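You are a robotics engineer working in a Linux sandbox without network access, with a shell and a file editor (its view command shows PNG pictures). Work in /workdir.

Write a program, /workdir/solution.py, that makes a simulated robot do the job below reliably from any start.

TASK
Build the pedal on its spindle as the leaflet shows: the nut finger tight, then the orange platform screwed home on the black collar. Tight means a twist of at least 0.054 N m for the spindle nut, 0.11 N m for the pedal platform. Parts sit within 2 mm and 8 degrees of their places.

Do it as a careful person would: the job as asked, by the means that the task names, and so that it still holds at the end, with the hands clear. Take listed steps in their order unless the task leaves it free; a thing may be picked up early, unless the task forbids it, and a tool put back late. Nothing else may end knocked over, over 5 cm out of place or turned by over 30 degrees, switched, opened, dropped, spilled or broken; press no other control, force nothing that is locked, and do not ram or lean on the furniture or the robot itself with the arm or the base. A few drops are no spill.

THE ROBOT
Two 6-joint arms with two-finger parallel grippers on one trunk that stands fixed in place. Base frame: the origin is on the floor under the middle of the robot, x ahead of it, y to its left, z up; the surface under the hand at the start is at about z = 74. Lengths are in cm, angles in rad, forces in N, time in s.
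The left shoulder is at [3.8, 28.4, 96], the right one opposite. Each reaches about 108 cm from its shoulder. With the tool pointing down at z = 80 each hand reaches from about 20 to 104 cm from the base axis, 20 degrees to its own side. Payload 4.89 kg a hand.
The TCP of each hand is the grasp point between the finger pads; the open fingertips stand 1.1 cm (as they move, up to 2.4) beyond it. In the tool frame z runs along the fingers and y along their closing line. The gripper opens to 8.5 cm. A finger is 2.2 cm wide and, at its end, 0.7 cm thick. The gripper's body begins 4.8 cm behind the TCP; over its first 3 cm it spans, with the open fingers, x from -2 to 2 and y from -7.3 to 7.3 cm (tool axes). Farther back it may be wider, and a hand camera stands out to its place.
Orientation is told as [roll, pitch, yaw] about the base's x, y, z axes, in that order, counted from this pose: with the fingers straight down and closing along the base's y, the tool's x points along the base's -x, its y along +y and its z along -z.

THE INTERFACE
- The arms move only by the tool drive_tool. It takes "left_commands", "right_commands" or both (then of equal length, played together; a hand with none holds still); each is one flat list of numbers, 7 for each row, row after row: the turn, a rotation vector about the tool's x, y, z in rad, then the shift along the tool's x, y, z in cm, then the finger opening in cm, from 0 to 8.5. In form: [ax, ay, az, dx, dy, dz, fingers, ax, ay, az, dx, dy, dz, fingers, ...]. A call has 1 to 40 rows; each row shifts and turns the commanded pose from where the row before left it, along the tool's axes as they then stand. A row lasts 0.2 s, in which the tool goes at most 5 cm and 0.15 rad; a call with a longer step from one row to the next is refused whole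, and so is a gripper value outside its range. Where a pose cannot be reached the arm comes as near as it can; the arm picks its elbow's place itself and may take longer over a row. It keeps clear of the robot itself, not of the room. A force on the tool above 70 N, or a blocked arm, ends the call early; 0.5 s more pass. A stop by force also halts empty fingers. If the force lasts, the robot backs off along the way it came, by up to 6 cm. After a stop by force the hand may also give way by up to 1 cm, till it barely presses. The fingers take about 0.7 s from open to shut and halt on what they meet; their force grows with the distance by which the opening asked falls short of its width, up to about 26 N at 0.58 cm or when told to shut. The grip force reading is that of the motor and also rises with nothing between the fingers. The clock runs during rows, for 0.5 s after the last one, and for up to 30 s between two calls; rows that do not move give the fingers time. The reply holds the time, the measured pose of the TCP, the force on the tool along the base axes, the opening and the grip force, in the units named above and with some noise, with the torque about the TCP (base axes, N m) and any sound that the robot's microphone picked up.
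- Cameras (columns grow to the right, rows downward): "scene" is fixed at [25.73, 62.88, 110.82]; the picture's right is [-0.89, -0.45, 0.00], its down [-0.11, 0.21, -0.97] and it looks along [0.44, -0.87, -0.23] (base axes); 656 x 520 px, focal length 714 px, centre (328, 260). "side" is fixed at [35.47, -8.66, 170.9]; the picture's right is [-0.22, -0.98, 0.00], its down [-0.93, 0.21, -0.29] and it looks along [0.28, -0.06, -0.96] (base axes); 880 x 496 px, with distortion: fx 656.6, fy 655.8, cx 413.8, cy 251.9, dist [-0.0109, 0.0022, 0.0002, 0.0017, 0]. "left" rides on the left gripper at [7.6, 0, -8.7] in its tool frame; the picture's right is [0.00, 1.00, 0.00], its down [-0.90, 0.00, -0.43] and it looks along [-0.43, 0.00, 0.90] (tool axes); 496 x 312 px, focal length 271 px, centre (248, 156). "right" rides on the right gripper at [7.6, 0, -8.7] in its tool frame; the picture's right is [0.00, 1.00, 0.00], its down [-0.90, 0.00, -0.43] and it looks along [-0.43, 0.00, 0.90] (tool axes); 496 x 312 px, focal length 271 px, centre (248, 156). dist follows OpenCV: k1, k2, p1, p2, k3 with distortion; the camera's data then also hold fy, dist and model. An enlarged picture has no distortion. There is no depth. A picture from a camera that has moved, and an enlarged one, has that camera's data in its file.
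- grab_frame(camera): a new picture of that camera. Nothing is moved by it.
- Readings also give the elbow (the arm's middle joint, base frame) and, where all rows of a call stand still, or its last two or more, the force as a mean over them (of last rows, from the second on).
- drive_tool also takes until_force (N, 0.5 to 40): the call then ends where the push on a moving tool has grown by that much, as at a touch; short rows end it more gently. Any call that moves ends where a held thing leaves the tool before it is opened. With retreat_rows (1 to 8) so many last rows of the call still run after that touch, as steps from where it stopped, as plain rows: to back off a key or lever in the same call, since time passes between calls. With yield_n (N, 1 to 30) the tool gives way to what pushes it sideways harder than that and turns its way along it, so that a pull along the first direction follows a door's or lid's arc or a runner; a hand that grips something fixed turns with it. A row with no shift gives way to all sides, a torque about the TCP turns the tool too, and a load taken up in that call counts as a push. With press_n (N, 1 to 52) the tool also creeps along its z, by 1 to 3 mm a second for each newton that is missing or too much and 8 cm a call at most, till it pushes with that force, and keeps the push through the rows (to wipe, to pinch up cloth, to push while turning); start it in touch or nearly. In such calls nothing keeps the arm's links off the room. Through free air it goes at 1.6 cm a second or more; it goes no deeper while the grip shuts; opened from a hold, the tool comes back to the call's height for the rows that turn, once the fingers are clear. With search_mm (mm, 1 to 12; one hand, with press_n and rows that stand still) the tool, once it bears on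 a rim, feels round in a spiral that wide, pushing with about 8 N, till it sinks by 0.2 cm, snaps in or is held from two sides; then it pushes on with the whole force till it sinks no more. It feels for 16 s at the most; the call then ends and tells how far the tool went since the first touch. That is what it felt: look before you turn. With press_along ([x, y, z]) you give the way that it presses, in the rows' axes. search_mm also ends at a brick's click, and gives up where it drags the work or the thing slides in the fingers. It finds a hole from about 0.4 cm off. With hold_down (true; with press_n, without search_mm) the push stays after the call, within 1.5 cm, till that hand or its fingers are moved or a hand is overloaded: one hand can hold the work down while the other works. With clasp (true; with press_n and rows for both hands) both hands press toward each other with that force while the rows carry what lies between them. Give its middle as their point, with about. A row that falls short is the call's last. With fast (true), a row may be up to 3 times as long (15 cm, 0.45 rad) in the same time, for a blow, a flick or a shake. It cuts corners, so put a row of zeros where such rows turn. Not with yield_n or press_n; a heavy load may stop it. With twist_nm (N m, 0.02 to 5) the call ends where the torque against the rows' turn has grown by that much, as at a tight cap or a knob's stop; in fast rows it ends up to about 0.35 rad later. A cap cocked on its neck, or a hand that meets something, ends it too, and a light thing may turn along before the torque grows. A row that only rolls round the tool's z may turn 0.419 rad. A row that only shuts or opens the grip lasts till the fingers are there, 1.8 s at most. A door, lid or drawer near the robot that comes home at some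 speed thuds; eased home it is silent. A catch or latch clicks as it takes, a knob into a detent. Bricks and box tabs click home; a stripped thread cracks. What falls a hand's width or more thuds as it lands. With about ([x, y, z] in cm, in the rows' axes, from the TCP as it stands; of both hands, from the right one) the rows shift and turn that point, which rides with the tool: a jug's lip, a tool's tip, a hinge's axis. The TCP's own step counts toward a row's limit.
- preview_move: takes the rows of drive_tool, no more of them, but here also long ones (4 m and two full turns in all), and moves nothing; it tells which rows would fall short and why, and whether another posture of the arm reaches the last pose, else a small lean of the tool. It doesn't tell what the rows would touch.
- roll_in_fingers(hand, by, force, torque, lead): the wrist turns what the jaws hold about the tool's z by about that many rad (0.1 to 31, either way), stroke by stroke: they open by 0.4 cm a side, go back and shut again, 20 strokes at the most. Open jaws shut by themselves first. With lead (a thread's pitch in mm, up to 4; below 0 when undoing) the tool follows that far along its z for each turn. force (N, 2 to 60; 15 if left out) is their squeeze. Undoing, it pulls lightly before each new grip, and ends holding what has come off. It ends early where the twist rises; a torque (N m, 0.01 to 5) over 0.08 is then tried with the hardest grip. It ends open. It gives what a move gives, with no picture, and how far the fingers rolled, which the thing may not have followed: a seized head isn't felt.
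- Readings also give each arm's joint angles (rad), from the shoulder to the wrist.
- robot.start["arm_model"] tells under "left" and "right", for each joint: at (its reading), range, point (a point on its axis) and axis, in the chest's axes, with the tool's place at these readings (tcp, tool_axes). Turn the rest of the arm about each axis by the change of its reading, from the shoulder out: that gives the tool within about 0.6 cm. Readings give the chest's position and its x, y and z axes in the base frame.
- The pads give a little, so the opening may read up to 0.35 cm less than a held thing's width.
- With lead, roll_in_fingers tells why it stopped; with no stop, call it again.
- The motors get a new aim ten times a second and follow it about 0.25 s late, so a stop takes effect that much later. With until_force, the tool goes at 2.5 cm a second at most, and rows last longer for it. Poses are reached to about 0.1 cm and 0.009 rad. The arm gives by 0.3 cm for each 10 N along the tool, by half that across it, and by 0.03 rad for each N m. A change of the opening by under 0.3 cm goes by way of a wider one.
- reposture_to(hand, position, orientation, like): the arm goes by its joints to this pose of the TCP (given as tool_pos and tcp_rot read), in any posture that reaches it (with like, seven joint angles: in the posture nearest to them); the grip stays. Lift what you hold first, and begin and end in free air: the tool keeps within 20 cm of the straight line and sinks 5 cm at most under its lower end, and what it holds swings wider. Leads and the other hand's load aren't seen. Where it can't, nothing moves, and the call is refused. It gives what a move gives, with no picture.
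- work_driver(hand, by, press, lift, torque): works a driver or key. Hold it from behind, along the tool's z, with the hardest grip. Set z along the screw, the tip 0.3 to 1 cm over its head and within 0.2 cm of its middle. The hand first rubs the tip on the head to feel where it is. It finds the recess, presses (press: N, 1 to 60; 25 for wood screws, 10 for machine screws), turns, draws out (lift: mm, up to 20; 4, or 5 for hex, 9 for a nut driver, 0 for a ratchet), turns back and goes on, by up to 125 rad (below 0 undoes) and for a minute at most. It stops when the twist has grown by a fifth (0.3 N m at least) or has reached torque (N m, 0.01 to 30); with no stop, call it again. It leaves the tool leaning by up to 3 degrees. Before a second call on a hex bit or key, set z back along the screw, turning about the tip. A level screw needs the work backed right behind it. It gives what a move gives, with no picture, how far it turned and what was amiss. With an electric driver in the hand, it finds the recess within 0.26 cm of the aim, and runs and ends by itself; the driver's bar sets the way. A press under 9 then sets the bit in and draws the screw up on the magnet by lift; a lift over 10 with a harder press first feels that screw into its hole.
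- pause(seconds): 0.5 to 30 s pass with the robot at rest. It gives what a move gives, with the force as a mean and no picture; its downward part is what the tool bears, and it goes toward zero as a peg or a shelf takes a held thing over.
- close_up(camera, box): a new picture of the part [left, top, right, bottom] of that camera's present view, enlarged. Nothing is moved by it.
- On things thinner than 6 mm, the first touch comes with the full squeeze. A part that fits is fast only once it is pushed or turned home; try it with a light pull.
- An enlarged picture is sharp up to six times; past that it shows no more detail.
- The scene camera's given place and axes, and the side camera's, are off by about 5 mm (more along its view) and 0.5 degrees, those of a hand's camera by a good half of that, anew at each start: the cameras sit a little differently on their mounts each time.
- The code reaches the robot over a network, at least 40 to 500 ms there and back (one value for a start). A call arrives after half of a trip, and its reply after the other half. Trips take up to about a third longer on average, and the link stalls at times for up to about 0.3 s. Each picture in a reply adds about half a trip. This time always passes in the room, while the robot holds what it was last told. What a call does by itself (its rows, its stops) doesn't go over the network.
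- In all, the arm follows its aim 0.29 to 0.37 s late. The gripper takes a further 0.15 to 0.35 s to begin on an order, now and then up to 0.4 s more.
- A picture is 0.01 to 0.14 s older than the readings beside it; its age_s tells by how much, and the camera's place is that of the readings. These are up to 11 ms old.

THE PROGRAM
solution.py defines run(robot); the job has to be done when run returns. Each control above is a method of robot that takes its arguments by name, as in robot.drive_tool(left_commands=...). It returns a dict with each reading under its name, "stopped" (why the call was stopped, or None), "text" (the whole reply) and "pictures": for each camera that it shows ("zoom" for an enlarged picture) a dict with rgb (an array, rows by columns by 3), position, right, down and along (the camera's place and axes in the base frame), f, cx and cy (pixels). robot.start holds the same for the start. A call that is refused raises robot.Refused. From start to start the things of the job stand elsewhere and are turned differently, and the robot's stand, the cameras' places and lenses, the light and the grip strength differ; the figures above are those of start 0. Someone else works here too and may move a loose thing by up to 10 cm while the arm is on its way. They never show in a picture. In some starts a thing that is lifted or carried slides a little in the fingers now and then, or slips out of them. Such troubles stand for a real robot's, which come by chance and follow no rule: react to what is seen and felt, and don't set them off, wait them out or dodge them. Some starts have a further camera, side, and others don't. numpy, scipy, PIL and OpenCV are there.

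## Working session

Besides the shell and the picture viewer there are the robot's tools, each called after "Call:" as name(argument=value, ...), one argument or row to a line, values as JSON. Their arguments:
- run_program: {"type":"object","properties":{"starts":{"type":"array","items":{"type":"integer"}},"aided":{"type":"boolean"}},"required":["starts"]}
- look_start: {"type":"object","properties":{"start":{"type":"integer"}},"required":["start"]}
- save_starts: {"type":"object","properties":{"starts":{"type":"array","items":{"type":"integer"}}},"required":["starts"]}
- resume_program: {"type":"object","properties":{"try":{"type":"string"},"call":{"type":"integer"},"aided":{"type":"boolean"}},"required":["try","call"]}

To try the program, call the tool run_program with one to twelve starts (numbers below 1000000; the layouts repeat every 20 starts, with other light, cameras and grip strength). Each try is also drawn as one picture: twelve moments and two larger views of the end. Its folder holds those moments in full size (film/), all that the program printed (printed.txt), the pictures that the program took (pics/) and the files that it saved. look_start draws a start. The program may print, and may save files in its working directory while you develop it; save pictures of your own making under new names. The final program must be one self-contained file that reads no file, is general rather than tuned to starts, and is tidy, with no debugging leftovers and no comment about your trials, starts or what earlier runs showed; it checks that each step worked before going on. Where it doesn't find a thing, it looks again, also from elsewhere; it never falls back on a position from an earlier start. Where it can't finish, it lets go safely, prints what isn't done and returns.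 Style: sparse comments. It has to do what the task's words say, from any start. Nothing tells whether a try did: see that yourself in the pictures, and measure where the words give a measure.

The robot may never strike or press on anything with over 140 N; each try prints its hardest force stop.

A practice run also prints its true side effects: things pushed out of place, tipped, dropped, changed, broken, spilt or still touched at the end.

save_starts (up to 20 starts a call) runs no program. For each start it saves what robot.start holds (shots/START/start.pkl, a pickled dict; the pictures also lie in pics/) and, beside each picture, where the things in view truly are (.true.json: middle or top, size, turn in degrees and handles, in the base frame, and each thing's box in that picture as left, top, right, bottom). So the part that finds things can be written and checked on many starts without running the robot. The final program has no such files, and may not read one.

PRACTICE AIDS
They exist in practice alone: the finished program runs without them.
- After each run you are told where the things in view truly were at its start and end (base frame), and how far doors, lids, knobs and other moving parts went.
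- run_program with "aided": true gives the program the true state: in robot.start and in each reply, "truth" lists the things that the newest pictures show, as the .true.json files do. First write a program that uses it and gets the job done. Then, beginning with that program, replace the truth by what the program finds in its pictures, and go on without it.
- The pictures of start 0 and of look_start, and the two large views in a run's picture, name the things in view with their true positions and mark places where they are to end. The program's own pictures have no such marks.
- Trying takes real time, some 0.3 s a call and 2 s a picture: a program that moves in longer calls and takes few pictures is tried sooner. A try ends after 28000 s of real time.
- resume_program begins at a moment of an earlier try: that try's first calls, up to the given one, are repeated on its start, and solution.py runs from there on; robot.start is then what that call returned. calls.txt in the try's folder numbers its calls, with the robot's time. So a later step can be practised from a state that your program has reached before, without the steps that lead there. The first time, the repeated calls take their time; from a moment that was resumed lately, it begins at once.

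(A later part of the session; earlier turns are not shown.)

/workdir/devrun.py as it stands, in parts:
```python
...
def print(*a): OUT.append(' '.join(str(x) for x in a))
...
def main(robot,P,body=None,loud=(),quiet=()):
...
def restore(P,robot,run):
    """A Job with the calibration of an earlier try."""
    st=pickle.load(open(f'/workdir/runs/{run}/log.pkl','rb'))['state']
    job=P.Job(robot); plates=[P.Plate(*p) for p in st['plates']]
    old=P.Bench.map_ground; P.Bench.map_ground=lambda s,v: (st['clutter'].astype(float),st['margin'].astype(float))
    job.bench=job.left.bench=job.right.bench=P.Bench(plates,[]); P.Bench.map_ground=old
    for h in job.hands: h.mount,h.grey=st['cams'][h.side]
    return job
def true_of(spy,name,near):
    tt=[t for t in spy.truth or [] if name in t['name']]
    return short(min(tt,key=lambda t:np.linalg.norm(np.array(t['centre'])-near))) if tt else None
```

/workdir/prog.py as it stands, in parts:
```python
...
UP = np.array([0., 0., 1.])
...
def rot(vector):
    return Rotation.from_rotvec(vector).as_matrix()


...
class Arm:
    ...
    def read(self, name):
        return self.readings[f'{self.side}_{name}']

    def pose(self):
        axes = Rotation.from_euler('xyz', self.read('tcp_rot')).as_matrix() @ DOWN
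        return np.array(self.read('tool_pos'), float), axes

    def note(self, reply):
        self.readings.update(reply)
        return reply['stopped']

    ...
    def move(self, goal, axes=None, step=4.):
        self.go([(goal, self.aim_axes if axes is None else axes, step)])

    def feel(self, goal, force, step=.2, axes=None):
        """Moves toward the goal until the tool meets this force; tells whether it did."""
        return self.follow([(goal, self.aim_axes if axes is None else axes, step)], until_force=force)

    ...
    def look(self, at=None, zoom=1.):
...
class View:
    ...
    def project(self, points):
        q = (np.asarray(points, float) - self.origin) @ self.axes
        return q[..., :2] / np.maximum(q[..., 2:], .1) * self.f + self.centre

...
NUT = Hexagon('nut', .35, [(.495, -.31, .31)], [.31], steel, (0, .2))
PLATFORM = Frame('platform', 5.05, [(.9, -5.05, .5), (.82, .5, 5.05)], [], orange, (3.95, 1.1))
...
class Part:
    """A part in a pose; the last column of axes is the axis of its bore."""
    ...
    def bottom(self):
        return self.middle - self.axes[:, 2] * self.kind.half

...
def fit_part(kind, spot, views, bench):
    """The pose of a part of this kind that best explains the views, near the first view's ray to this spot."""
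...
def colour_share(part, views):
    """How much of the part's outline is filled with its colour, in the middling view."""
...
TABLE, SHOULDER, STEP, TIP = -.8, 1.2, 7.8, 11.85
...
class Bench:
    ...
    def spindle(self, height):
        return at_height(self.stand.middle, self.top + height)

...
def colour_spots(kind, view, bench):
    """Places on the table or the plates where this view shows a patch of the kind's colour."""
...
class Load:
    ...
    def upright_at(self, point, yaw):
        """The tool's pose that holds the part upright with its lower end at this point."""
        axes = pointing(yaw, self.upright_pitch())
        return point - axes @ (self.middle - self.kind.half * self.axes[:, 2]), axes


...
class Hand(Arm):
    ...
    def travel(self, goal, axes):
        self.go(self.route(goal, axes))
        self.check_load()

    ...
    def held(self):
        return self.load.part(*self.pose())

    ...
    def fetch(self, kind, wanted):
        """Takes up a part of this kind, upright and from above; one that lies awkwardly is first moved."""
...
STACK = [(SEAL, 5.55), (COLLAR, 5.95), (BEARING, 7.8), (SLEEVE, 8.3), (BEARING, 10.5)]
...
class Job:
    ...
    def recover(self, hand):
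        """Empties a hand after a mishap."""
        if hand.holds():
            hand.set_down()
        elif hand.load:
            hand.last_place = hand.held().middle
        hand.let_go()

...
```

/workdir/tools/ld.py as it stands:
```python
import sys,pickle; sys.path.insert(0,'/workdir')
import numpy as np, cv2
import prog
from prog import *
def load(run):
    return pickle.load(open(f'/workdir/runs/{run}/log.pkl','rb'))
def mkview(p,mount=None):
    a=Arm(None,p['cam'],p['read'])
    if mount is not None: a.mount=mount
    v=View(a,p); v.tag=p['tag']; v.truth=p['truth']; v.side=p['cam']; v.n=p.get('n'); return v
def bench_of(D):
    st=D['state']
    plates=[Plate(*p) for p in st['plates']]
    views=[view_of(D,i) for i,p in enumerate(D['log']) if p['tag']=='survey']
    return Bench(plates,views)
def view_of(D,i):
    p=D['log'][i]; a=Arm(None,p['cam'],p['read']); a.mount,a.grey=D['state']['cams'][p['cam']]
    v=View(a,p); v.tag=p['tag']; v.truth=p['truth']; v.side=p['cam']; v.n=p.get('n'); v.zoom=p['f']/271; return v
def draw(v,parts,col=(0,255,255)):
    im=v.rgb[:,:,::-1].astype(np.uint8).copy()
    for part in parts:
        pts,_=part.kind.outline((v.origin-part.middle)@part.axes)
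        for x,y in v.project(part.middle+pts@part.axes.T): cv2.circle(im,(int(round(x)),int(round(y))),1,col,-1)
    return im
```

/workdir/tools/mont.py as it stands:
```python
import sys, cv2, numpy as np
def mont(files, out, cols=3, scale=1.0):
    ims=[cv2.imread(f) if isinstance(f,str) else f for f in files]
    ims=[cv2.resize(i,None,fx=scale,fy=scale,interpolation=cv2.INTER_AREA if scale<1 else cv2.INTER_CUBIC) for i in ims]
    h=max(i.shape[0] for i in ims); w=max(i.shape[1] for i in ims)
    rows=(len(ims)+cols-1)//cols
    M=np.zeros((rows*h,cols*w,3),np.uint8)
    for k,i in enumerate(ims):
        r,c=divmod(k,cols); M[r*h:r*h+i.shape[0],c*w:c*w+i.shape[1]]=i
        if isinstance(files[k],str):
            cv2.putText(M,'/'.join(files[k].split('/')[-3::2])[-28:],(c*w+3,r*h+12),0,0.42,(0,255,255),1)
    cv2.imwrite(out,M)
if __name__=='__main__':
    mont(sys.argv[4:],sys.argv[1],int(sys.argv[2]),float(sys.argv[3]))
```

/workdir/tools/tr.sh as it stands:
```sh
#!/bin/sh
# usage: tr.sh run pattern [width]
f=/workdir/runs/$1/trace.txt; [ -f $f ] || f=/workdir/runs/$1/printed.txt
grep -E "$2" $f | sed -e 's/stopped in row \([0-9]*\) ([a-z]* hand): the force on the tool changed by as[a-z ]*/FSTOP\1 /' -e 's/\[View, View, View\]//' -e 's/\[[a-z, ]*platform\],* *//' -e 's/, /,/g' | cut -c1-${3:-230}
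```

Call:
run_program(
  starts=[1,4,6,7,8,9,10,11,12,14,15,18],
  aided=true,
)

```text
start 1: the program ran to its end; ended at 348 s after 210 calls; force stops 0; side effects: none; picture: runs/020_start1/film.png
truly, at the start (base frame, cm): spindle seal middle [58.2, 16.5, 76.2], turned -90.0 degrees; lock collar middle [68.0, 11.5, 76.9], turned -91.0 degrees; pedal bearing middle [59.5, 12.1, 75.0], turned -84.0 degrees; pedal bearing middle [66.9, 15.8, 75.0], turned -85.0 degrees; bearing sleeve middle [63.2, 14.0, 77.1], turned -90.0 degrees; spindle nut middle [60.6, -20.1, 75.1], turned -69.0 degrees; pedal platform middle [67.7, -19.0, 81.0], turned -90.0 degrees; leaflet middle [84.2, -4.2, 87.3], turned -85.0 degrees; red plug middle [59.1, -38.6, 74.6], turned 0.0 degrees; yellow plug middle [52.7, -38.6, 74.6], turned 0.0 degrees; blue plug middle [62.3, -45.0, 74.6], turned 0.0 degrees; white plug middle [55.9, -45.0, 74.6], turned 0.0 degrees
truly, at the end (base frame, cm): spindle seal middle [64.2, -2.0, 80.6], turned -90.0 degrees; lock collar middle [64.2, -2.0, 81.7], turned -91.0 degrees; pedal bearing middle [64.2, -2.0, 82.9], turned -109.0 degrees; pedal bearing middle [64.2, -2.0, 85.6], turned -115.0 degrees; bearing sleeve middle [64.2, -2.0, 84.3], turned -90.0 degrees; spindle nut middle [60.6, -20.1, 75.1], turned -69.0 degrees; pedal platform middle [67.7, -19.0, 81.0], turned -90.0 degrees; yellow plug middle [52.7, -38.6, 74.6], turned 0.0 degrees; red plug middle [59.1, -38.6, 74.6], turned 0.0 degrees; white plug middle [55.9, -45.0, 74.6], turned 0.0 degrees; blue plug middle [62.3, -45.0, 74.6], turned 0.0 degrees
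END clock 347.7 calls 210 pics 57

start 4: the program ran to its end; ended at 429 s after 212 calls; force stops 0; side effects: none; picture: runs/020_start4/film.png
truly, at the start (base frame, cm): spindle seal middle [58.2, 16.5, 76.2], turned -90.0 degrees; lock collar middle [68.0, 11.5, 76.9], turned -90.0 degrees; pedal bearing middle [59.5, 11.6, 75.0], turned -80.0 degrees; pedal bearing middle [68.0, 16.5, 76.2], turned -90.0 degrees; bearing sleeve middle [63.2, 14.0, 77.1], turned -90.0 degrees; spindle nut middle [62.7, -16.8, 75.1], turned -98.0 degrees; pedal platform middle [67.7, -19.0, 81.0], turned -90.0 degrees; yellow plug middle [52.7, -38.6, 74.6], turned 0.0 degrees; red plug middle [59.1, -38.6, 74.6], turned 0.0 degrees
truly, at the end (base frame, cm): spindle seal middle [64.2, -2.0, 80.6], turned -93.0 degrees; lock collar middle [64.2, -2.0, 81.7], turned -98.0 degrees; pedal bearing middle [64.2, -2.0, 82.9], turned -78.0 degrees; pedal bearing middle [64.2, -2.0, 85.6], turned -93.0 degrees; bearing sleeve middle [64.2, -2.0, 84.3], turned -94.0 degrees; spindle nut middle [62.7, -16.8, 75.1], turned -98.0 degrees; pedal platform middle [67.7, -19.0, 81.0], turned -90.0 degrees; yellow plug middle [52.7, -38.6, 74.6], turned 0.0 degrees; red plug middle [59.1, -38.6, 74.6], turned 0.0 degrees; white plug middle [55.9, -45.0, 74.6], turned 0.0 degrees; blue plug middle [62.3, -45.0, 74.6], turned 0.0 degrees
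END clock 428.8 calls 212 pics 58

start 6: the program ran to its end; ended at 399 s after 244 calls; force stops 0; side effects: none; picture: runs/020_start6/film.png
truly, at the start (base frame, cm): spindle seal middle [58.2, 16.5, 76.2], turned -90.0 degrees; lock collar middle [68.0, 11.5, 76.9], turned -90.0 degrees; pedal bearing middle [57.4, 12.8, 75.0], turned -91.0 degrees; pedal bearing middle [66.6, 16.1, 75.0], turned -89.0 degrees; bearing sleeve middle [63.2, 14.0, 77.1], turned -90.0 degrees; spindle nut middle [59.7, -20.3, 75.1], turned -99.0 degrees; pedal platform middle [67.7, -19.0, 81.0], turned -90.0 degrees; yellow plug middle [52.7, -38.6, 74.6], turned 0.0 degrees; red plug middle [59.1, -38.6, 74.6], turned 0.0 degrees
truly, at the end (base frame, cm): spindle seal middle [64.2, -2.0, 80.6], turned -91.0 degrees; lock collar middle [64.2, -2.0, 81.7], turned -91.0 degrees; pedal bearing middle [64.2, -2.0, 82.9], turned 26.0 degrees; pedal bearing middle [64.2, -2.0, 85.6], turned -104.0 degrees; bearing sleeve middle [64.2, -2.0, 84.3], turned -89.0 degrees; spindle nut middle [59.7, -20.3, 75.1], turned -99.0 degrees; pedal platform middle [67.7, -19.0, 81.0], turned -90.0 degrees; yellow plug middle [52.7, -38.6, 74.6], turned 0.0 degrees; red plug middle [59.1, -38.6, 74.6], turned 0.0 degrees; white plug middle [55.9, -45.0, 74.6], turned 0.0 degrees; blue plug middle [62.3, -45.0, 74.6], turned 0.0 degrees
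END clock 399.0 calls 244 pics 66

start 7: the program ran to its end; ended at 378 s after 210 calls; force stops 0; side effects: none; picture: runs/020_start7/film.png
truly, at the start (base frame, cm): spindle seal middle [58.2, 11.5, 76.2], turned -90.0 degrees; lock collar middle [68.0, 6.5, 76.9], turned -90.0 degrees; pedal bearing middle [58.2, 6.5, 76.2], turned -90.0 degrees; pedal bearing middle [68.1, 10.4, 75.0], turned -88.0 degrees; bearing sleeve middle [63.2, 9.0, 77.1], turned -90.0 degrees; spindle nut middle [61.9, -24.8, 75.1], turned -82.0 degrees; pedal platform middle [67.7, -24.0, 81.0], turned -90.0 degrees; red plug middle [59.1, -43.6, 74.6], turned 0.0 degrees; yellow plug middle [52.7, -43.6, 74.6], turned 0.0 degrees; blue plug middle [62.3, -50.0, 74.6], turned 0.0 degrees; white plug middle [55.9, -50.0, 74.6], turned 0.0 degrees; leaflet middle [86.5, -0.4, 87.3], turned -90.0 degrees
truly, at the end (base frame, cm): spindle seal middle [64.2, -7.0, 80.6], turned -91.0 degrees; lock collar middle [64.2, -7.0, 81.7], turned -90.0 degrees; pedal bearing middle [64.2, -7.0, 82.9], turned -91.0 degrees; pedal bearing middle [64.2, -7.0, 85.6], turned -7.0 degrees; bearing sleeve middle [64.2, -7.0, 84.3], turned -91.0 degrees; spindle nut middle [61.9, -24.8, 75.1], turned -82.0 degrees; pedal platform middle [67.7, -24.0, 81.0], turned -90.0 degrees; yellow plug middle [52.7, -43.6, 74.6], turned 0.0 degrees; red plug middle [59.1, -43.6, 74.6], turned 0.0 degrees; white plug middle [55.9, -50.0, 74.6], turned 0.0 degrees; blue plug middle [62.3, -50.0, 74.6], turned 0.0 degrees
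END clock 378.3 calls 210 pics 57

start 8: the program ran to its end; ended at 438 s after 228 calls; force stops 0; side effects: none; picture: runs/020_start8/film.png
truly, at the start (base frame, cm): spindle seal middle [58.2, 21.5, 76.2], turned -90.0 degrees; lock collar middle [68.0, 16.5, 76.9], turned -90.0 degrees; pedal bearing middle [58.8, 17.6, 75.0], turned -93.0 degrees; pedal bearing middle [66.3, 21.1, 75.0], turned -77.0 degrees; bearing sleeve middle [63.2, 19.0, 77.1], turned -90.0 degrees; spindle nut middle [60.1, -12.5, 75.1], turned -102.0 degrees; pedal platform middle [67.7, -14.0, 81.0], turned -90.0 degrees; leaflet middle [82.1, 1.7, 87.3], turned -88.0 degrees; yellow plug middle [52.7, -33.6, 74.6], turned 0.0 degrees; red plug middle [59.1, -33.6, 74.6], turned 0.0 degrees
truly, at the end (base frame, cm): spindle seal middle [64.2, 3.0, 80.6], turned -89.0 degrees; lock collar middle [64.2, 3.0, 81.7], turned -79.0 degrees; pedal bearing middle [64.2, 3.0, 85.6], turned -155.0 degrees; pedal bearing middle [64.2, 3.0, 82.9], turned -87.0 degrees; bearing sleeve middle [64.2, 3.0, 84.3], turned -114.0 degrees; spindle nut middle [60.1, -12.5, 75.1], turned -102.0 degrees; pedal platform middle [67.7, -14.0, 81.0], turned -90.0 degrees; yellow plug middle [52.7, -33.6, 74.6], turned 0.0 degrees; red plug middle [59.1, -33.6, 74.6], turned 0.0 degrees; white plug middle [55.9, -40.0, 74.6], turned 0.0 degrees; blue plug middle [62.3, -40.0, 74.6], turned 0.0 degrees
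END clock 437.3 calls 228 pics 63

start 9: the program ran to its end; ended at 340 s after 212 calls; force stops 0; side effects: none; picture: runs/020_start9/film.png
truly, at the start (base frame, cm): spindle seal middle [58.2, 6.5, 76.2], turned -90.0 degrees; lock collar middle [68.0, 1.5, 76.9], turned -90.0 degrees; pedal bearing middle [59.3, 2.5, 75.0], turned -96.0 degrees; pedal bearing middle [67.3, 5.6, 75.0], turned -89.0 degrees; bearing sleeve middle [63.2, 4.0, 77.1], turned -90.0 degrees; spindle nut middle [59.3, -27.4, 75.1], turned -69.0 degrees; pedal platform middle [67.7, -29.0, 81.0], turned -90.0 degrees; yellow plug middle [52.7, -48.6, 74.6], turned 0.0 degrees; leaflet middle [83.5, -12.6, 87.3], turned -89.0 degrees; red plug middle [59.1, -48.6, 74.6], turned 0.0 degrees
truly, at the end (base frame, cm): spindle seal middle [64.2, -12.0, 80.6], turned -90.0 degrees; lock collar middle [64.2, -12.0, 81.7], turned -90.0 degrees; pedal bearing middle [64.2, -12.0, 82.9], turned -136.0 degrees; pedal bearing middle [64.2, -12.0, 85.6], turned -147.0 degrees; bearing sleeve middle [64.2, -12.0, 84.3], turned -96.0 degrees; spindle nut middle [59.3, -27.4, 75.1], turned -69.0 degrees; pedal platform middle [67.7, -29.0, 81.0], turned -90.0 degrees; yellow plug middle [52.7, -48.6, 74.6], turned 0.0 degrees; red plug middle [59.1, -48.6, 74.6], turned 0.0 degrees; white plug middle [55.9, -55.0, 74.6], turned 0.0 degrees; blue plug middle [62.3, -55.0, 74.6], turned 0.0 degrees
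END clock 340.1 calls 212 pics 57

start 10: the program ran to its end; ended at 345 s after 210 calls; force stops 0; side effects: none; picture: runs/020_start10/film.png
truly, at the start (base frame, cm): spindle seal middle [58.2, 16.5, 76.2], turned -90.0 degrees; lock collar middle [68.0, 11.5, 76.9], turned -90.0 degrees; pedal bearing middle [58.8, 12.8, 75.0], turned -92.0 degrees; pedal bearing middle [68.1, 15.3, 75.0], turned -81.0 degrees; bearing sleeve middle [63.2, 14.0, 77.1], turned -90.0 degrees; pedal platform middle [67.7, -19.0, 81.0], turned -90.0 degrees; yellow plug middle [52.7, -38.6, 74.6], turned 0.0 degrees; red plug middle [59.1, -38.6, 74.6], turned 0.0 degrees; white plug middle [55.9, -45.0, 74.6], turned 0.0 degrees; blue plug middle [62.3, -45.0, 74.6], turned 0.0 degrees
truly, at the end (base frame, cm): spindle seal middle [64.2, -2.0, 80.6], turned -91.0 degrees; lock collar middle [64.2, -2.0, 81.7], turned -90.0 degrees; pedal bearing middle [64.2, -2.0, 82.9], turned -154.0 degrees; pedal bearing middle [64.2, -2.0, 85.6], turned 2.0 degrees; bearing sleeve middle [64.2, -2.0, 84.3], turned -90.0 degrees; spindle nut middle [60.4, -18.1, 75.1], turned -92.0 degrees; pedal platform middle [67.7, -19.0, 81.0], turned -90.0 degrees; yellow plug middle [52.7, -38.6, 74.6], turned 0.0 degrees; red plug middle [59.1, -38.6, 74.6], turned 0.0 degrees; white plug middle [55.9, -45.0, 74.6], turned 0.0 degrees; blue plug middle [62.3, -45.0, 74.6], turned 0.0 degrees
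END clock 344.5 calls 210 pics 57

start 11: the program ran to its end; ended at 516 s after 273 calls; force stops 0; side effects: none; picture: runs/020_start11/film.png
truly, at the start (base frame, cm): spindle seal middle [63.2, 11.5, 76.2], turned -90.0 degrees; lock collar middle [71.6, 12.7, 75.9], turned -175.0 degrees; pedal bearing middle [63.1, 8.0, 75.0], turned -90.0 degrees; pedal bearing middle [68.4, 6.1, 75.0], turned -99.0 degrees; bearing sleeve middle [68.2, 9.0, 77.1], turned -90.0 degrees; spindle nut middle [67.7, -26.7, 75.1], turned -97.0 degrees; pedal platform middle [72.7, -24.0, 81.0], turned -90.0 degrees; yellow plug middle [57.7, -43.6, 74.6], turned 0.0 degrees; red plug middle [64.1, -43.6, 74.6], turned 0.0 degrees; white plug middle [60.9, -50.0, 74.6], turned 0.0 degrees; blue plug middle [67.3, -50.0, 74.6], turned 0.0 degrees; leaflet middle [91.3, -7.0, 87.3], turned -89.0 degrees
truly, at the end (base frame, cm): spindle seal middle [69.2, -7.0, 80.6], turned -71.0 degrees; lock collar middle [69.2, -7.0, 81.7], turned 56.0 degrees; pedal bearing middle [69.2, -7.0, 82.9], turned -106.0 degrees; pedal bearing middle [69.2, -7.0, 85.6], turned -58.0 degrees; bearing sleeve middle [69.2, -7.0, 84.3], turned -90.0 degrees; spindle nut middle [67.7, -26.7, 75.1], turned -97.0 degrees; pedal platform middle [72.7, -24.0, 81.0], turned -90.0 degrees; yellow plug middle [57.7, -43.6, 74.6], turned 0.0 degrees; red plug middle [64.1, -43.6, 74.6], turned 0.0 degrees; white plug middle [60.9, -50.0, 74.6], turned 0.0 degrees; blue plug middle [67.3, -50.0, 74.6], turned 0.0 degrees
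END clock 516.0 calls 273 pics 72

start 12: the program ran to its end; ended at 366 s after 210 calls; force stops 0; side effects: none; picture: runs/020_start12/film.png
truly, at the start (base frame, cm): spindle seal middle [68.2, 21.5, 76.2], turned -90.0 degrees; lock collar middle [78.0, 16.5, 76.9], turned -90.0 degrees; pedal bearing middle [72.1, 21.8, 75.0], turned -86.0 degrees; pedal bearing middle [76.3, 21.5, 75.0], turned -84.0 degrees; bearing sleeve middle [73.2, 19.0, 77.1], turned -90.0 degrees; spindle nut middle [72.7, -12.9, 75.1], turned -81.0 degrees; pedal platform middle [77.7, -14.0, 81.0], turned -90.0 degrees; yellow plug middle [62.7, -33.6, 74.6], turned 0.0 degrees; red plug middle [69.1, -33.6, 74.6], turned 0.0 degrees; white plug middle [65.9, -40.0, 74.6], turned 0.0 degrees; blue plug middle [72.3, -40.0, 74.6], turned 0.0 degrees
truly, at the end (base frame, cm): spindle seal middle [74.2, 3.0, 80.6], turned -107.0 degrees; lock collar middle [74.2, 3.0, 81.7], turned -90.0 degrees; pedal bearing middle [74.2, 3.0, 82.9], turned -47.0 degrees; pedal bearing middle [74.2, 3.0, 85.6], turned -78.0 degrees; bearing sleeve middle [74.2, 3.0, 84.3], turned -90.0 degrees; spindle nut middle [72.7, -12.9, 75.1], turned -81.0 degrees; pedal platform middle [77.7, -14.0, 81.0], turned -90.0 degrees; yellow plug middle [62.7, -33.6, 74.6], turned 0.0 degrees; red plug middle [69.1, -33.6, 74.6], turned 0.0 degrees; white plug middle [65.9, -40.0, 74.6], turned 0.0 degrees; blue plug middle [72.3, -40.0, 74.6], turned 0.0 degrees
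END clock 365.8 calls 210 pics 57

start 14: the program ran to its end; ended at 434 s after 263 calls; force stops 0; side effects: none; picture: runs/020_start14/film.png
truly, at the start (base frame, cm): spindle seal middle [58.2, 16.5, 76.2], turned -90.0 degrees; lock collar middle [68.0, 11.5, 76.9], turned -90.0 degrees; pedal bearing middle [58.2, 11.5, 76.2], turned -90.0 degrees; pedal bearing middle [68.2, 15.2, 75.4], turned -166.0 degrees; bearing sleeve middle [63.2, 14.0, 77.1], turned -90.0 degrees; spindle nut middle [62.4, -20.6, 75.1], turned -108.0 degrees; pedal platform middle [67.7, -19.0, 81.0], turned -90.0 degrees; yellow plug middle [52.7, -38.6, 74.6], turned 0.0 degrees; red plug middle [59.1, -38.6, 74.6], turned 0.0 degrees; white plug middle [55.9, -45.0, 74.6], turned 0.0 degrees; blue plug middle [62.3, -45.0, 74.6], turned 0.0 degrees; leaflet middle [84.2, -8.3, 87.3], turned -86.0 degrees
truly, at the end (base frame, cm): spindle seal middle [64.2, -2.0, 80.6], turned -89.0 degrees; lock collar middle [64.2, -2.0, 81.7], turned -90.0 degrees; pedal bearing middle [64.2, -2.0, 82.9], turned -89.0 degrees; pedal bearing middle [64.2, -2.0, 85.6], turned 78.0 degrees; bearing sleeve middle [64.2, -2.0, 84.3], turned -82.0 degrees; spindle nut middle [62.4, -20.6, 75.1], turned -108.0 degrees; pedal platform middle [67.7, -19.0, 81.0], turned -90.0 degrees; yellow plug middle [52.7, -38.6, 74.6], turned 0.0 degrees; red plug middle [59.1, -38.6, 74.6], turned 0.0 degrees; white plug middle [55.9, -45.0, 74.6], turned 0.0 degrees; blue plug middle [62.3, -45.0, 74.6], turned 0.0 degrees
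END clock 434.1 calls 263 pics 68

start 15: the program ran to its end; ended at 564 s after 300 calls; force stops 0; side effects: none; picture: runs/020_start15/film.png
truly, at the start (base frame, cm): spindle seal middle [58.2, 16.5, 76.2], turned -90.0 degrees; lock collar middle [69.5, 15.7, 75.7], turned 60.0 degrees; pedal bearing middle [58.2, 12.7, 75.0], turned -84.0 degrees; pedal bearing middle [68.0, 16.6, 76.2], turned -92.0 degrees; bearing sleeve middle [63.2, 14.0, 77.1], turned -90.0 degrees; spindle nut middle [61.5, -20.9, 75.1], turned -98.0 degrees; pedal platform middle [67.7, -19.0, 81.0], turned -90.0 degrees; yellow plug middle [52.7, -38.6, 74.6], turned 0.0 degrees; red plug middle [59.1, -38.6, 74.6], turned 0.0 degrees
truly, at the end (base frame, cm): spindle seal middle [64.2, -2.0, 80.6], turned -92.0 degrees; lock collar middle [64.2, -2.0, 81.7], turned 32.0 degrees; pedal bearing middle [64.2, -2.0, 82.9], turned -175.0 degrees; pedal bearing middle [64.2, -2.0, 85.6], turned -100.0 degrees; bearing sleeve middle [64.2, -2.0, 84.3], turned -98.0 degrees; spindle nut middle [61.5, -20.9, 75.1], turned -98.0 degrees; pedal platform middle [67.7, -19.0, 81.0], turned -90.0 degrees; yellow plug middle [52.7, -38.6, 74.6], turned 0.0 degrees; red plug middle [59.1, -38.6, 74.6], turned 0.0 degrees; white plug middle [55.9, -45.0, 74.6], turned 0.0 degrees; blue plug middle [62.3, -45.0, 74.6], turned 0.0 degrees
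END clock 563.7 calls 300 pics 78

start 18: the program ran to its end; ended at 446 s after 246 calls; force stops 0; side effects: none; picture: runs/020_start18/film.png
truly, at the start (base frame, cm): spindle seal middle [58.2, 16.5, 76.2], turned -90.0 degrees; lock collar middle [68.0, 11.5, 76.9], turned -90.0 degrees; pedal bearing middle [58.4, 12.9, 75.0], turned -87.0 degrees; pedal bearing middle [67.1, 16.0, 75.5], turned -65.0 degrees; bearing sleeve middle [63.2, 14.0, 77.1], turned -90.0 degrees; spindle nut middle [64.1, -14.9, 75.1], turned -86.0 degrees; pedal platform middle [67.7, -19.0, 81.0], turned -90.0 degrees; leaflet middle [83.6, -1.2, 87.3], turned -92.0 degrees; red plug middle [59.1, -38.6, 74.6], turned 0.0 degrees; yellow plug middle [52.7, -38.6, 74.6], turned 0.0 degrees; white plug middle [55.9, -45.0, 74.6], turned 0.0 degrees; blue plug middle [62.3, -45.0, 74.6], turned 0.0 degrees
truly, at the end (base frame, cm): spindle seal middle [64.2, -2.0, 80.6], turned -91.0 degrees; lock collar middle [64.2, -2.0, 81.7], turned -91.0 degrees; pedal bearing middle [64.2, -2.0, 82.9], turned -160.0 degrees; pedal bearing middle [64.2, -2.0, 85.6], turned -102.0 degrees; bearing sleeve middle [64.2, -2.0, 84.3], turned -90.0 degrees; spindle nut middle [64.1, -14.9, 75.1], turned -86.0 degrees; pedal platform middle [67.7, -19.0, 81.0], turned -90.0 degrees; yellow plug middle [52.7, -38.6, 74.6], turned 0.0 degrees; red plug middle [59.1, -38.6, 74.6], turned 0.0 degrees; white plug middle [55.9, -45.0, 74.6], turned 0.0 degrees; blue plug middle [62.3, -45.0, 74.6], turned 0.0 degrees
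END clock 445.5 calls 246 pics 64
```

```bash
cd /workdir; for s in 1 4 6 7 8 9 10 11 12 14 15 18; do echo "== $s searches $(grep -c 'l.search' runs/020_start$s/trace.txt) $(grep -m1 -o 'gap[0-9.]*/[0-9.]* load' runs/020_start$s/trace.txt)"; tools/tr.sh 020_start$s 'take.*RAISED|fetch.*RAISED|slide_on.*RAISED|STOP|SOUND|examine.*-> None' 170 | sed 's/(.*) *RAISED/ RAISED/'; done; tools/tr.sh 020_start4 'search|inspect' 300 | sed 's/-> stopped.*| at/at/; s/| at.*pic/pic/' | cut -c1-170; tail -2 runs/020_start4/calls.txt
cat > solution.py <<'E'
import sys; sys.path.insert(0,'/workdir')
import prog, devrun
from prog import *
from devrun import print
def body(spy):
    job=devrun.restore(prog,spy,'020_start4'); h=job.right; b=job.bench
    b.fitted=[Part(k,b.spindle(s+k.half),np.eye(3)) for k,s in STACK]
    h.last_place=b.trays[1].middle
    for i in range(4):
        try: h.fetch(NUT,[NUT,PLATFORM]); break
        except Mishap: job.recover(h)
    def tr():
        p=h.pose()[0]-2*UP; h.look(p,4); return devrun.true_of(spy,'nut',p)
    h.travel(*h.load.upright_at(b.spindle(TIP+1.5),0))
    for dx,dy in [(0,0),(.1,0),(0,.15),(-.2,.1),(.1,-.2),(-.1,-.1),(0,0)]:
        h.move(*h.load.upright_at(b.spindle(TIP+.3)+[dx,dy,0],0),step=.4)
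        p0=h.held().bottom()-b.spindle(0); t0=h.readings['clock']
        r=spy.drive_tool(right_commands=[0.]*7*2,press_n=8,search_mm=3); h.note(r); h.aim,h.aim_axes=h.pose()
        print('NUT',p0.round(2),(h.held().bottom()-b.spindle(0)).round(2),f"{h.readings['clock']-t0:.0f}s",h.read('contact_force'),h.read('finger_gap'),tr(),r['stopped'])
        s=h.feel(h.aim+.5*UP,4,.1); print('   lift',s)
def run(robot): devrun.main(robot, prog, body)
E
```

```text
== 1 searches 5 gap1.79/38.1 load
== 4 searches 5 gap1.78/17.9 load
== 6 searches 5 gap1.81/35.9 load
      STOP drive_tool stopped in row 19 (left hand): the held thing left the tool; the commanded pose is now the measured one
== 7 searches 5 gap1.77/33.6 load
== 8 searches 5 gap1.78/36.5 load
== 9 searches 5 gap1.81/23.7 load
== 10 searches 5 gap1.78/42.3 load
== 11 searches 5 gap1.82/33.1 load
n101  l.fetch RAISED Mishap the collar had to be moved first
n163    l.take RAISED Mishap the fingers have missed the part
n163  l.fetch RAISED Mishap the fingers have missed the part
== 12 searches 5 gap1.81/19.1 load
== 14 searches 5 gap1.8/32.9 load
n200 t329   l.examine(<bearing [73.3,4.64,75.32] tilt54 yaw0 m0.58 e2.8>,) -> None | at [70.89,7.84,91.09] d[0.05,0.05,0.06] F[0.4,0.4,-0.5] Tz-0.01 gap8.52/0.0 pic54
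n225  l.fetch RAISED Mishap the bearing had to be moved first
== 15 searches 5 gap1.8/24.8 load
n98  l.fetch RAISED Mishap the collar had to be moved first
n120  l.fetch RAISED Mishap the collar has been moved
n154  l.fetch RAISED Mishap the collar had to be moved first
== 18 searches 5 gap1.78/41.3 load
n208  l.fetch RAISED Mishap the bearing had to be moved first
n62 t114   l.search(3) at [64.15,-2.02,82.79] d[0.0,0.0,0.0] F[0.5,-0.5,0.4] Tz0.01 gap1.78/17.9 load[-0.08,0.0,1.64] bot[0.06,-0.04,6.12]
n67 t122  l.inspect(seal,5.550) -> <seal [64.21,-1.97,80.63] tilt1 yaw0 m0.47 e4.3> pic21 TRUE seal [64.2,-2.0,80.6] y-89 t0
n98 t194   l.search(3) at [64.38,-1.96,82.42] d[0.0,0.0,0.0] F[0.2,-1.0,1.0] Tz0.0 gap2.16/17.3 load[0.07,0.0,1.56] bot[0.15,-0.01,5.13]
n103 t203  l.inspect(collar,5.950) -> <collar [64.2,-1.95,81.74] tilt1 yaw-0 m0.47 e5.0> pic30 TRUE collar [64.2,-2.0,81.7] y-98 t0
n134 t268   l.search(3) at [64.55,-2.05,84.99] d[0.0,0.0,0.0] F[1.3,1.0,0.2] Tz-0.02 gap1.27/19.3 load[0.34,0.0,2.15] bot[0.05,-0.05,7.76]
n139 t276  l.inspect(bearing,7.800) -> <bearing [64.19,-1.98,82.95] tilt0 yaw0 m0.52 e3.9> pic39 TRUE bearing [64.2,-2.0,82.9] y-75 t0
n170 t347   l.search(3) at [64.16,-1.97,85.63] d[0.0,0.0,0.0] F[0.4,-0.3,1.1] Tz0.0 gap1.04/17.5 load[-0.0,0.0,2.02] bot[-0.0,0.0,7.68]
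n175 t355  l.inspect(sleeve,8.300) -> <sleeve [64.21,-1.94,84.29] tilt1 yaw0 m0.57 e3.4> pic48 TRUE sleeve [64.2,-2.0,84.3] y-93 t0
n206 t418   l.search(3) at [64.28,-1.97,87.53] d[0.0,0.0,0.0] F[-1.1,-1.5,-1.0] Tz0.0 gap1.29/20.1 load[0.04,0.0,2.13] bot[0.08,-0.01,10.32]
n211 t426  l.inspect(bearing,10.500) -> <bearing [64.24,-2.0,85.65] tilt1 yaw0 m0.52 e4.0> pic57 TRUE bearing [64.2,-2.0,85.6] y-93 t0
211 425.9 s close_up
212 428.8 s drive_tool
```

Call:
resume_program(
  try="020_start4",
  call=212,
  aided=true,
)

```text
start 4: the program ran to its end; ended at 745 s after 150 calls; force stops 0; side effects: pd nut is still touched; picture: runs/021_start4/film.png
truly, at the start (base frame, cm): spindle seal middle [58.2, 16.5, 76.2], turned -90.0 degrees; lock collar middle [68.0, 11.5, 76.9], turned -90.0 degrees; pedal bearing middle [59.5, 11.6, 75.0], turned -80.0 degrees; pedal bearing middle [68.0, 16.5, 76.2], turned -90.0 degrees; bearing sleeve middle [63.2, 14.0, 77.1], turned -90.0 degrees; spindle nut middle [62.7, -16.8, 75.1], turned -98.0 degrees; pedal platform middle [67.7, -19.0, 81.0], turned -90.0 degrees; yellow plug middle [52.7, -38.6, 74.6], turned 0.0 degrees; red plug middle [59.1, -38.6, 74.6], turned 0.0 degrees
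truly, at the end (base frame, cm): spindle seal middle [64.2, -2.0, 80.6], turned -93.0 degrees; lock collar middle [64.2, -2.0, 81.7], turned -98.0 degrees; pedal bearing middle [64.2, -2.0, 82.9], turned -71.0 degrees; pedal bearing middle [64.2, -2.0, 85.6], turned -78.0 degrees; bearing sleeve middle [64.2, -2.0, 84.3], turned -81.0 degrees; spindle nut middle [64.7, -2.2, 87.5], turned -35.0 degrees; pedal platform middle [67.7, -19.0, 81.0], turned -90.0 degrees; leaflet middle [84.6, 3.3, 87.3], turned -88.0 degrees; red plug middle [59.1, -38.6, 74.6], turned 0.0 degrees; yellow plug middle [52.7, -38.6, 74.6], turned 0.0 degrees; blue plug middle [62.3, -45.0, 74.6], turned 0.0 degrees
END clock 745.1 calls 150 pics 35
```

```bash
cd /workdir; tools/tr.sh 021_start4 'NUT|lift|examine|take|RAISED|pick\(|set_down\(' 260
```

```text
n18 t462  r.examine(<nut [62.71,-16.79,75.18] tilt0 yaw51 m0.65 e3.4>,) -> <nut [62.68,-16.76,75.18] tilt0 yaw52 m0.54 e2.6> | at [60.27,-19.88,90.93] d[0.03,0.02,-0.04] F[-0.4,1.1,-0.3] Tz0.03 gap8.54/0.0 pic5 TRUE nut [62.7,-16.8,75.1] y-98 t0
n18 t462  r.pick(<nut [62.68,-16.76,75.18] tilt0 yaw52 m0.54 e2.6>,G([62.68,-16.76,77.39] yp(0.38,-0.00) op1.99))
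n23   r.take(<nut [62.68,-16.76,75.18] tilt0 yaw52 m0.54 e2.6>,G([62.68,-16.76,77.39] yp(0.38,-0.00) op1.99)) RAISED Mishap something is in the way of the fingers
n23  r.pick(<nut [62.68,-16.76,75.18] tilt0 yaw52 m0.54 e2.6>,G([62.68,-16.76,77.39] yp(0.38,-0.00) op1.99)) RAISED Mishap something is in the way of the fingers
n23 r.fetch(nut,) RAISED Mishap something is in the way of the fingers
n42 t500  r.examine(<nut [62.71,-16.77,75.18] tilt0 yaw52 m0.65 e3.5>,) -> <nut [62.75,-16.79,75.07] tilt6 yaw52 m0.62 e3.2> | at [60.11,-19.9,90.94] d[-0.08,-0.01,-0.03] F[-1.2,0.4,-0.1] Tz-0.02 gap8.5/0.0 pic12 TRUE nut [62.7,-16.8,75.1] y-98 t0
n43 t500  r.pick(<nut [62.75,-16.79,75.07] tilt6 yaw52 m0.62 e3.2>,G([62.71,-16.8,77.51] yp(0.38,-0.40) op1.99))
n52 t518   r.take(<nut [62.75,-16.79,75.07] tilt6 yaw52 m0.62 e3.2>,G([62.71,-16.8,77.51] yp(0.38,-0.40) op1.99)) -> None | at [62.59,-16.84,77.46] d[-0.12,-0.04,0.07] F[-0.2,-0.3,-0.4] Tz-0.01 gap1.14/19.9 load[0.76,0.0,2.27] bot[-1.4,-14.82,-0.11]
n53 t520  r.set_down(False)
n57 r.fetch(nut,) RAISED Mishap the nut had to be moved first
n76 t557  r.examine(<nut [50.04,-16.83,74.38] tilt0 yaw31 m0.67 e3.5>,) -> <nut [50.07,-16.81,74.31] tilt7 yaw30 m0.67 e3.6> | at [47.5,-20.0,91.0] d[-0.04,-0.03,0.01] F[-0.8,-0.3,0.2] Tz0.04 gap8.53/0.0 pic19 TRUE nut [50.0,-16.8,74.3] y-119 t0
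n77 t557  r.pick(<nut [50.07,-16.81,74.31] tilt7 yaw30 m0.67 e3.6>,G([50.07,-16.81,76.47] yp(0.00,-0.00) op1.99))
n86 t577   r.take(<nut [50.07,-16.81,74.31] tilt7 yaw30 m0.67 e3.6>,G([50.07,-16.81,76.47] yp(0.00,-0.00) op1.99)) -> None | at [50.08,-16.82,76.43] d[0.01,-0.01,0.08] F[-0.3,0.0,0.1] Tz0.02 gap1.16/19.6 load[0.01,0.0,2.12] bot[-14.06,-14.83,-0.88]
n87 t579  r.set_down(False)
n91 r.fetch(nut,) RAISED Mishap the nut had to be moved first
n110 t615  r.examine(<nut [50.26,-16.75,74.38] tilt0 yaw31 m0.68 e3.5>,) -> <nut [50.27,-16.75,74.38] tilt0 yaw29 m0.62 e3.2> | at [47.74,-13.58,90.97] d[-0.03,0.03,-0.01] F[-0.2,-0.3,1.0] Tz0.06 gap8.49/0.0 pic26 TRUE nut [50.3,-16.8,74.3] y-119 t0
n110 t615  r.pick(<nut [50.27,-16.75,74.38] tilt0 yaw29 m0.62 e3.2>,G([50.27,-16.75,76.59] yp(-0.01,0.00) op1.99))
n119 t633   r.take(<nut [50.27,-16.75,74.38] tilt0 yaw29 m0.62 e3.2>,G([50.27,-16.75,76.59] yp(-0.01,0.00) op1.99)) -> None | at [50.36,-16.73,76.55] d[0.09,0.02,0.08] F[0.0,-0.9,-0.4] Tz0.03 gap1.18/19.3 load[0.1,0.0,2.17] bot[-13.91,-14.75,-0.8]
NUT [ 0.04 -0.06 12.27] [ 0.17 -0.03 11.28] 11s [3.5,0.9,-2.0] 1.18 nut [64.2,-2.0,86.8] y-116 t0 stopped in row 2 (right hand): it sank and bears again,or is held from two sides; the commanded pose is now the measured one
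   lift None
NUT [-1.000e-02  7.000e-02  1.221e+01] [-0.08 -0.2  10.91] 14s [0.3,1.5,0.4] 1.04 nut [64.6,-2.2,86.9] y-36 t36 stopped in row 2 (right hand): it sank and bears again,or is held from two sides; the commanded pose is now the measured one
   lift None
NUT [-0.03  0.15 12.15] [-0.16 -0.21 10.92] 7s [-0.1,0.9,0.9] 1.04 nut [64.5,-2.2,86.9] y-36 t36 stopped in row 2 (right hand): it sank and bears again,or is held from two sides; the commanded pose is now the measured one
   lift FSTOP5 ; the commanded pose now lies on the row's line,as far along as the tool got
NUT [-0.2   0.05 12.14] [ 0.02 -0.16 10.86] 18s [-3.6,1.8,7.6] 1.04 nut [64.7,-2.2,86.9] y-38 t36 None
   lift None
NUT [ 0.18 -0.23 12.19] [ 0.12  0.14 10.91] 9s [-0.1,-1.1,1.7] 1.04 nut [64.8,-1.8,86.9] y-37 t36 stopped in row 2 (right hand): it sank and bears again,or is held from two sides; the commanded pose is now the measured one
   lift FSTOP3 ; the commanded pose now lies on the row's line,as far along as the tool got
NUT [-0.14 -0.16 12.1 ] [-0.1   0.13 10.89] 8s [-1.1,-0.9,2.0] 1.04 nut [64.6,-1.8,86.9] y-37 t36 stopped in row 2 (right hand): it sank and bears again,or is held from two sides; the commanded pose is now the measured one
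   lift FSTOP4 ; the commanded pose now lies on the row's line,as far along as the tool got
NUT [ 0.05  0.08 12.  ] [-0.   -0.17 10.92] 7s [-0.9,0.9,0.9] 1.04 nut [64.7,-2.2,86.9] y-35 t35 stopped in row 2 (right hand): it sank and bears again,or is held from two sides; the commanded pose is now the measured one
   lift None
```

```bash
cd /workdir; python - <<'E'
import sys; sys.path.insert(0,'/workdir/tools')
from ld import *
from mont import mont
D=load('021_start4'); ims=[]
for i in (24,25,26,27,28,29):
    v=view_of(D,i); p=Part(NUT,[50.27,-16.75,74.38],rot(UP*np.radians(29)))
    c=v.project(p.middle).astype(int) if i<28 else np.array([248,156]); h=50 if i<28 else 110
    a=v.rgb[:,:,::-1].astype(np.uint8); b=draw(v,[p])
    for im in (a,b) if i<27 else (a,): ims.append(cv2.resize(im[c[1]-h:c[1]+h,c[0]-h:c[0]+h],(330,330),interpolation=cv2.INTER_CUBIC))
mont(ims[:6:2]+ims[1:6:2]+ims[6:],'view/a.png',3,1)
E
```

```text
(no output)
```

View /workdir/view/a.png

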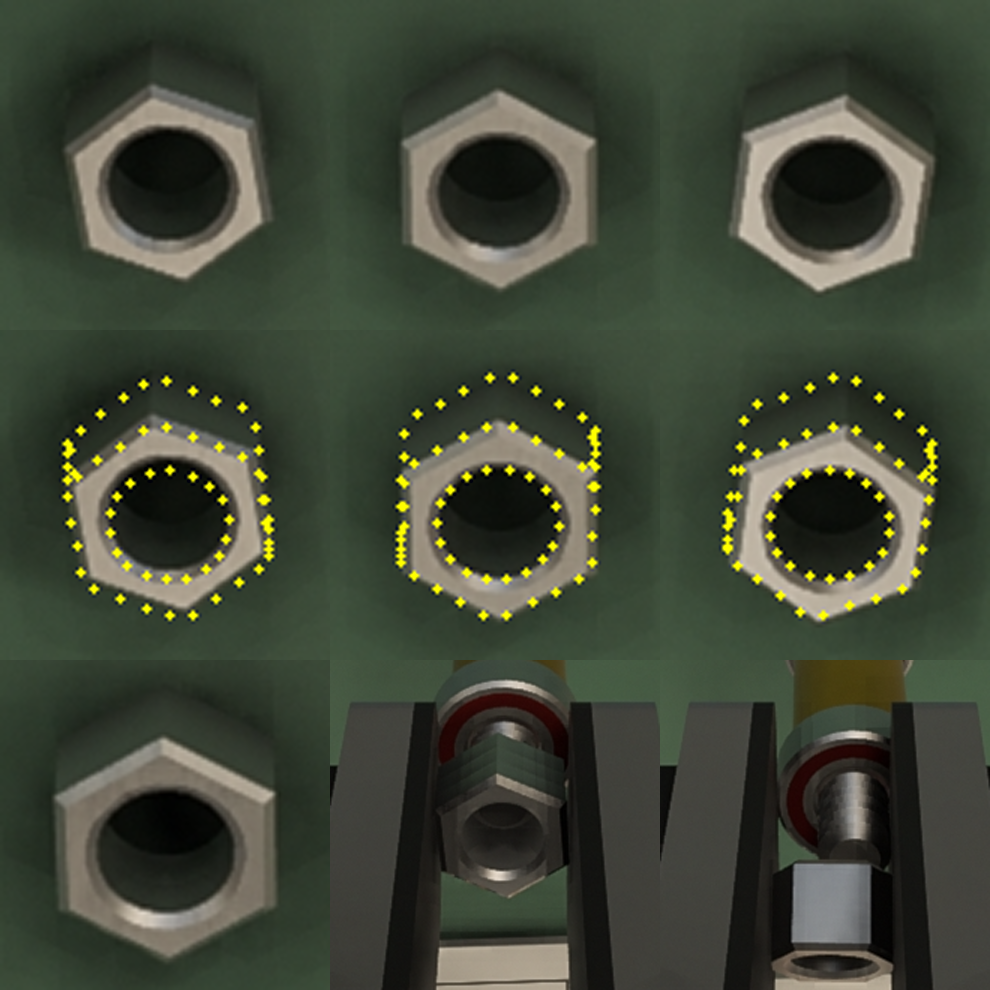

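```bash
cd /workdir; tools/tr.sh 021_start4 'detect' 260; python - <<'E'
import sys; sys.path.insert(0,'/workdir/tools')
from ld import *
from mont import mont
b=bench_of(load('020_start4')); D=load('021_start4'); b.fitted=[Part(k,b.spindle(s+k.half),np.eye(3)) for k,s in STACK]
vs=[view_of(D,i) for i in range(3)]
for v in vs: print(colour_spots(PLATFORM,v,b).round(1).tolist())
p=fit_part(PLATFORM,colour_spots(PLATFORM,vs[0],b)[0],vs,b); print(p.middle,p.tilt,p.match,colour_share(p,vs))
mont([draw(v,[p]) for v in vs],'view/a.png',3,1)
E
```

```text
n9 t440  detect() -> [<nut [62.71,-16.79,75.18] tilt0 yaw51 m0.65 e3.4>] cpu12
n33 t486  detect() -> [<platform [67.65,-19.0,81.08] tilt0 yaw-0 m0.51 e21.5>,<nut [62.71,-16.77,75.18] tilt0 yaw52 m0.65 e3.5>] cpu4
n67 t546  detect() -> [<nut [50.04,-16.83,74.38] tilt0 yaw31 m0.67 e3.5>]
n101 t603  detect() -> [<nut [50.26,-16.75,74.38] tilt0 yaw31 m0.68 e3.5>]
[[71.7, -15.5, 79.9]]
[[71.5, -19.1, 79.9]]
[[71.6, -22.6, 79.9]]
[ 68.46172123 -18.12963889  81.08386532] 0.0 0.161725133908424 0.6942323
```

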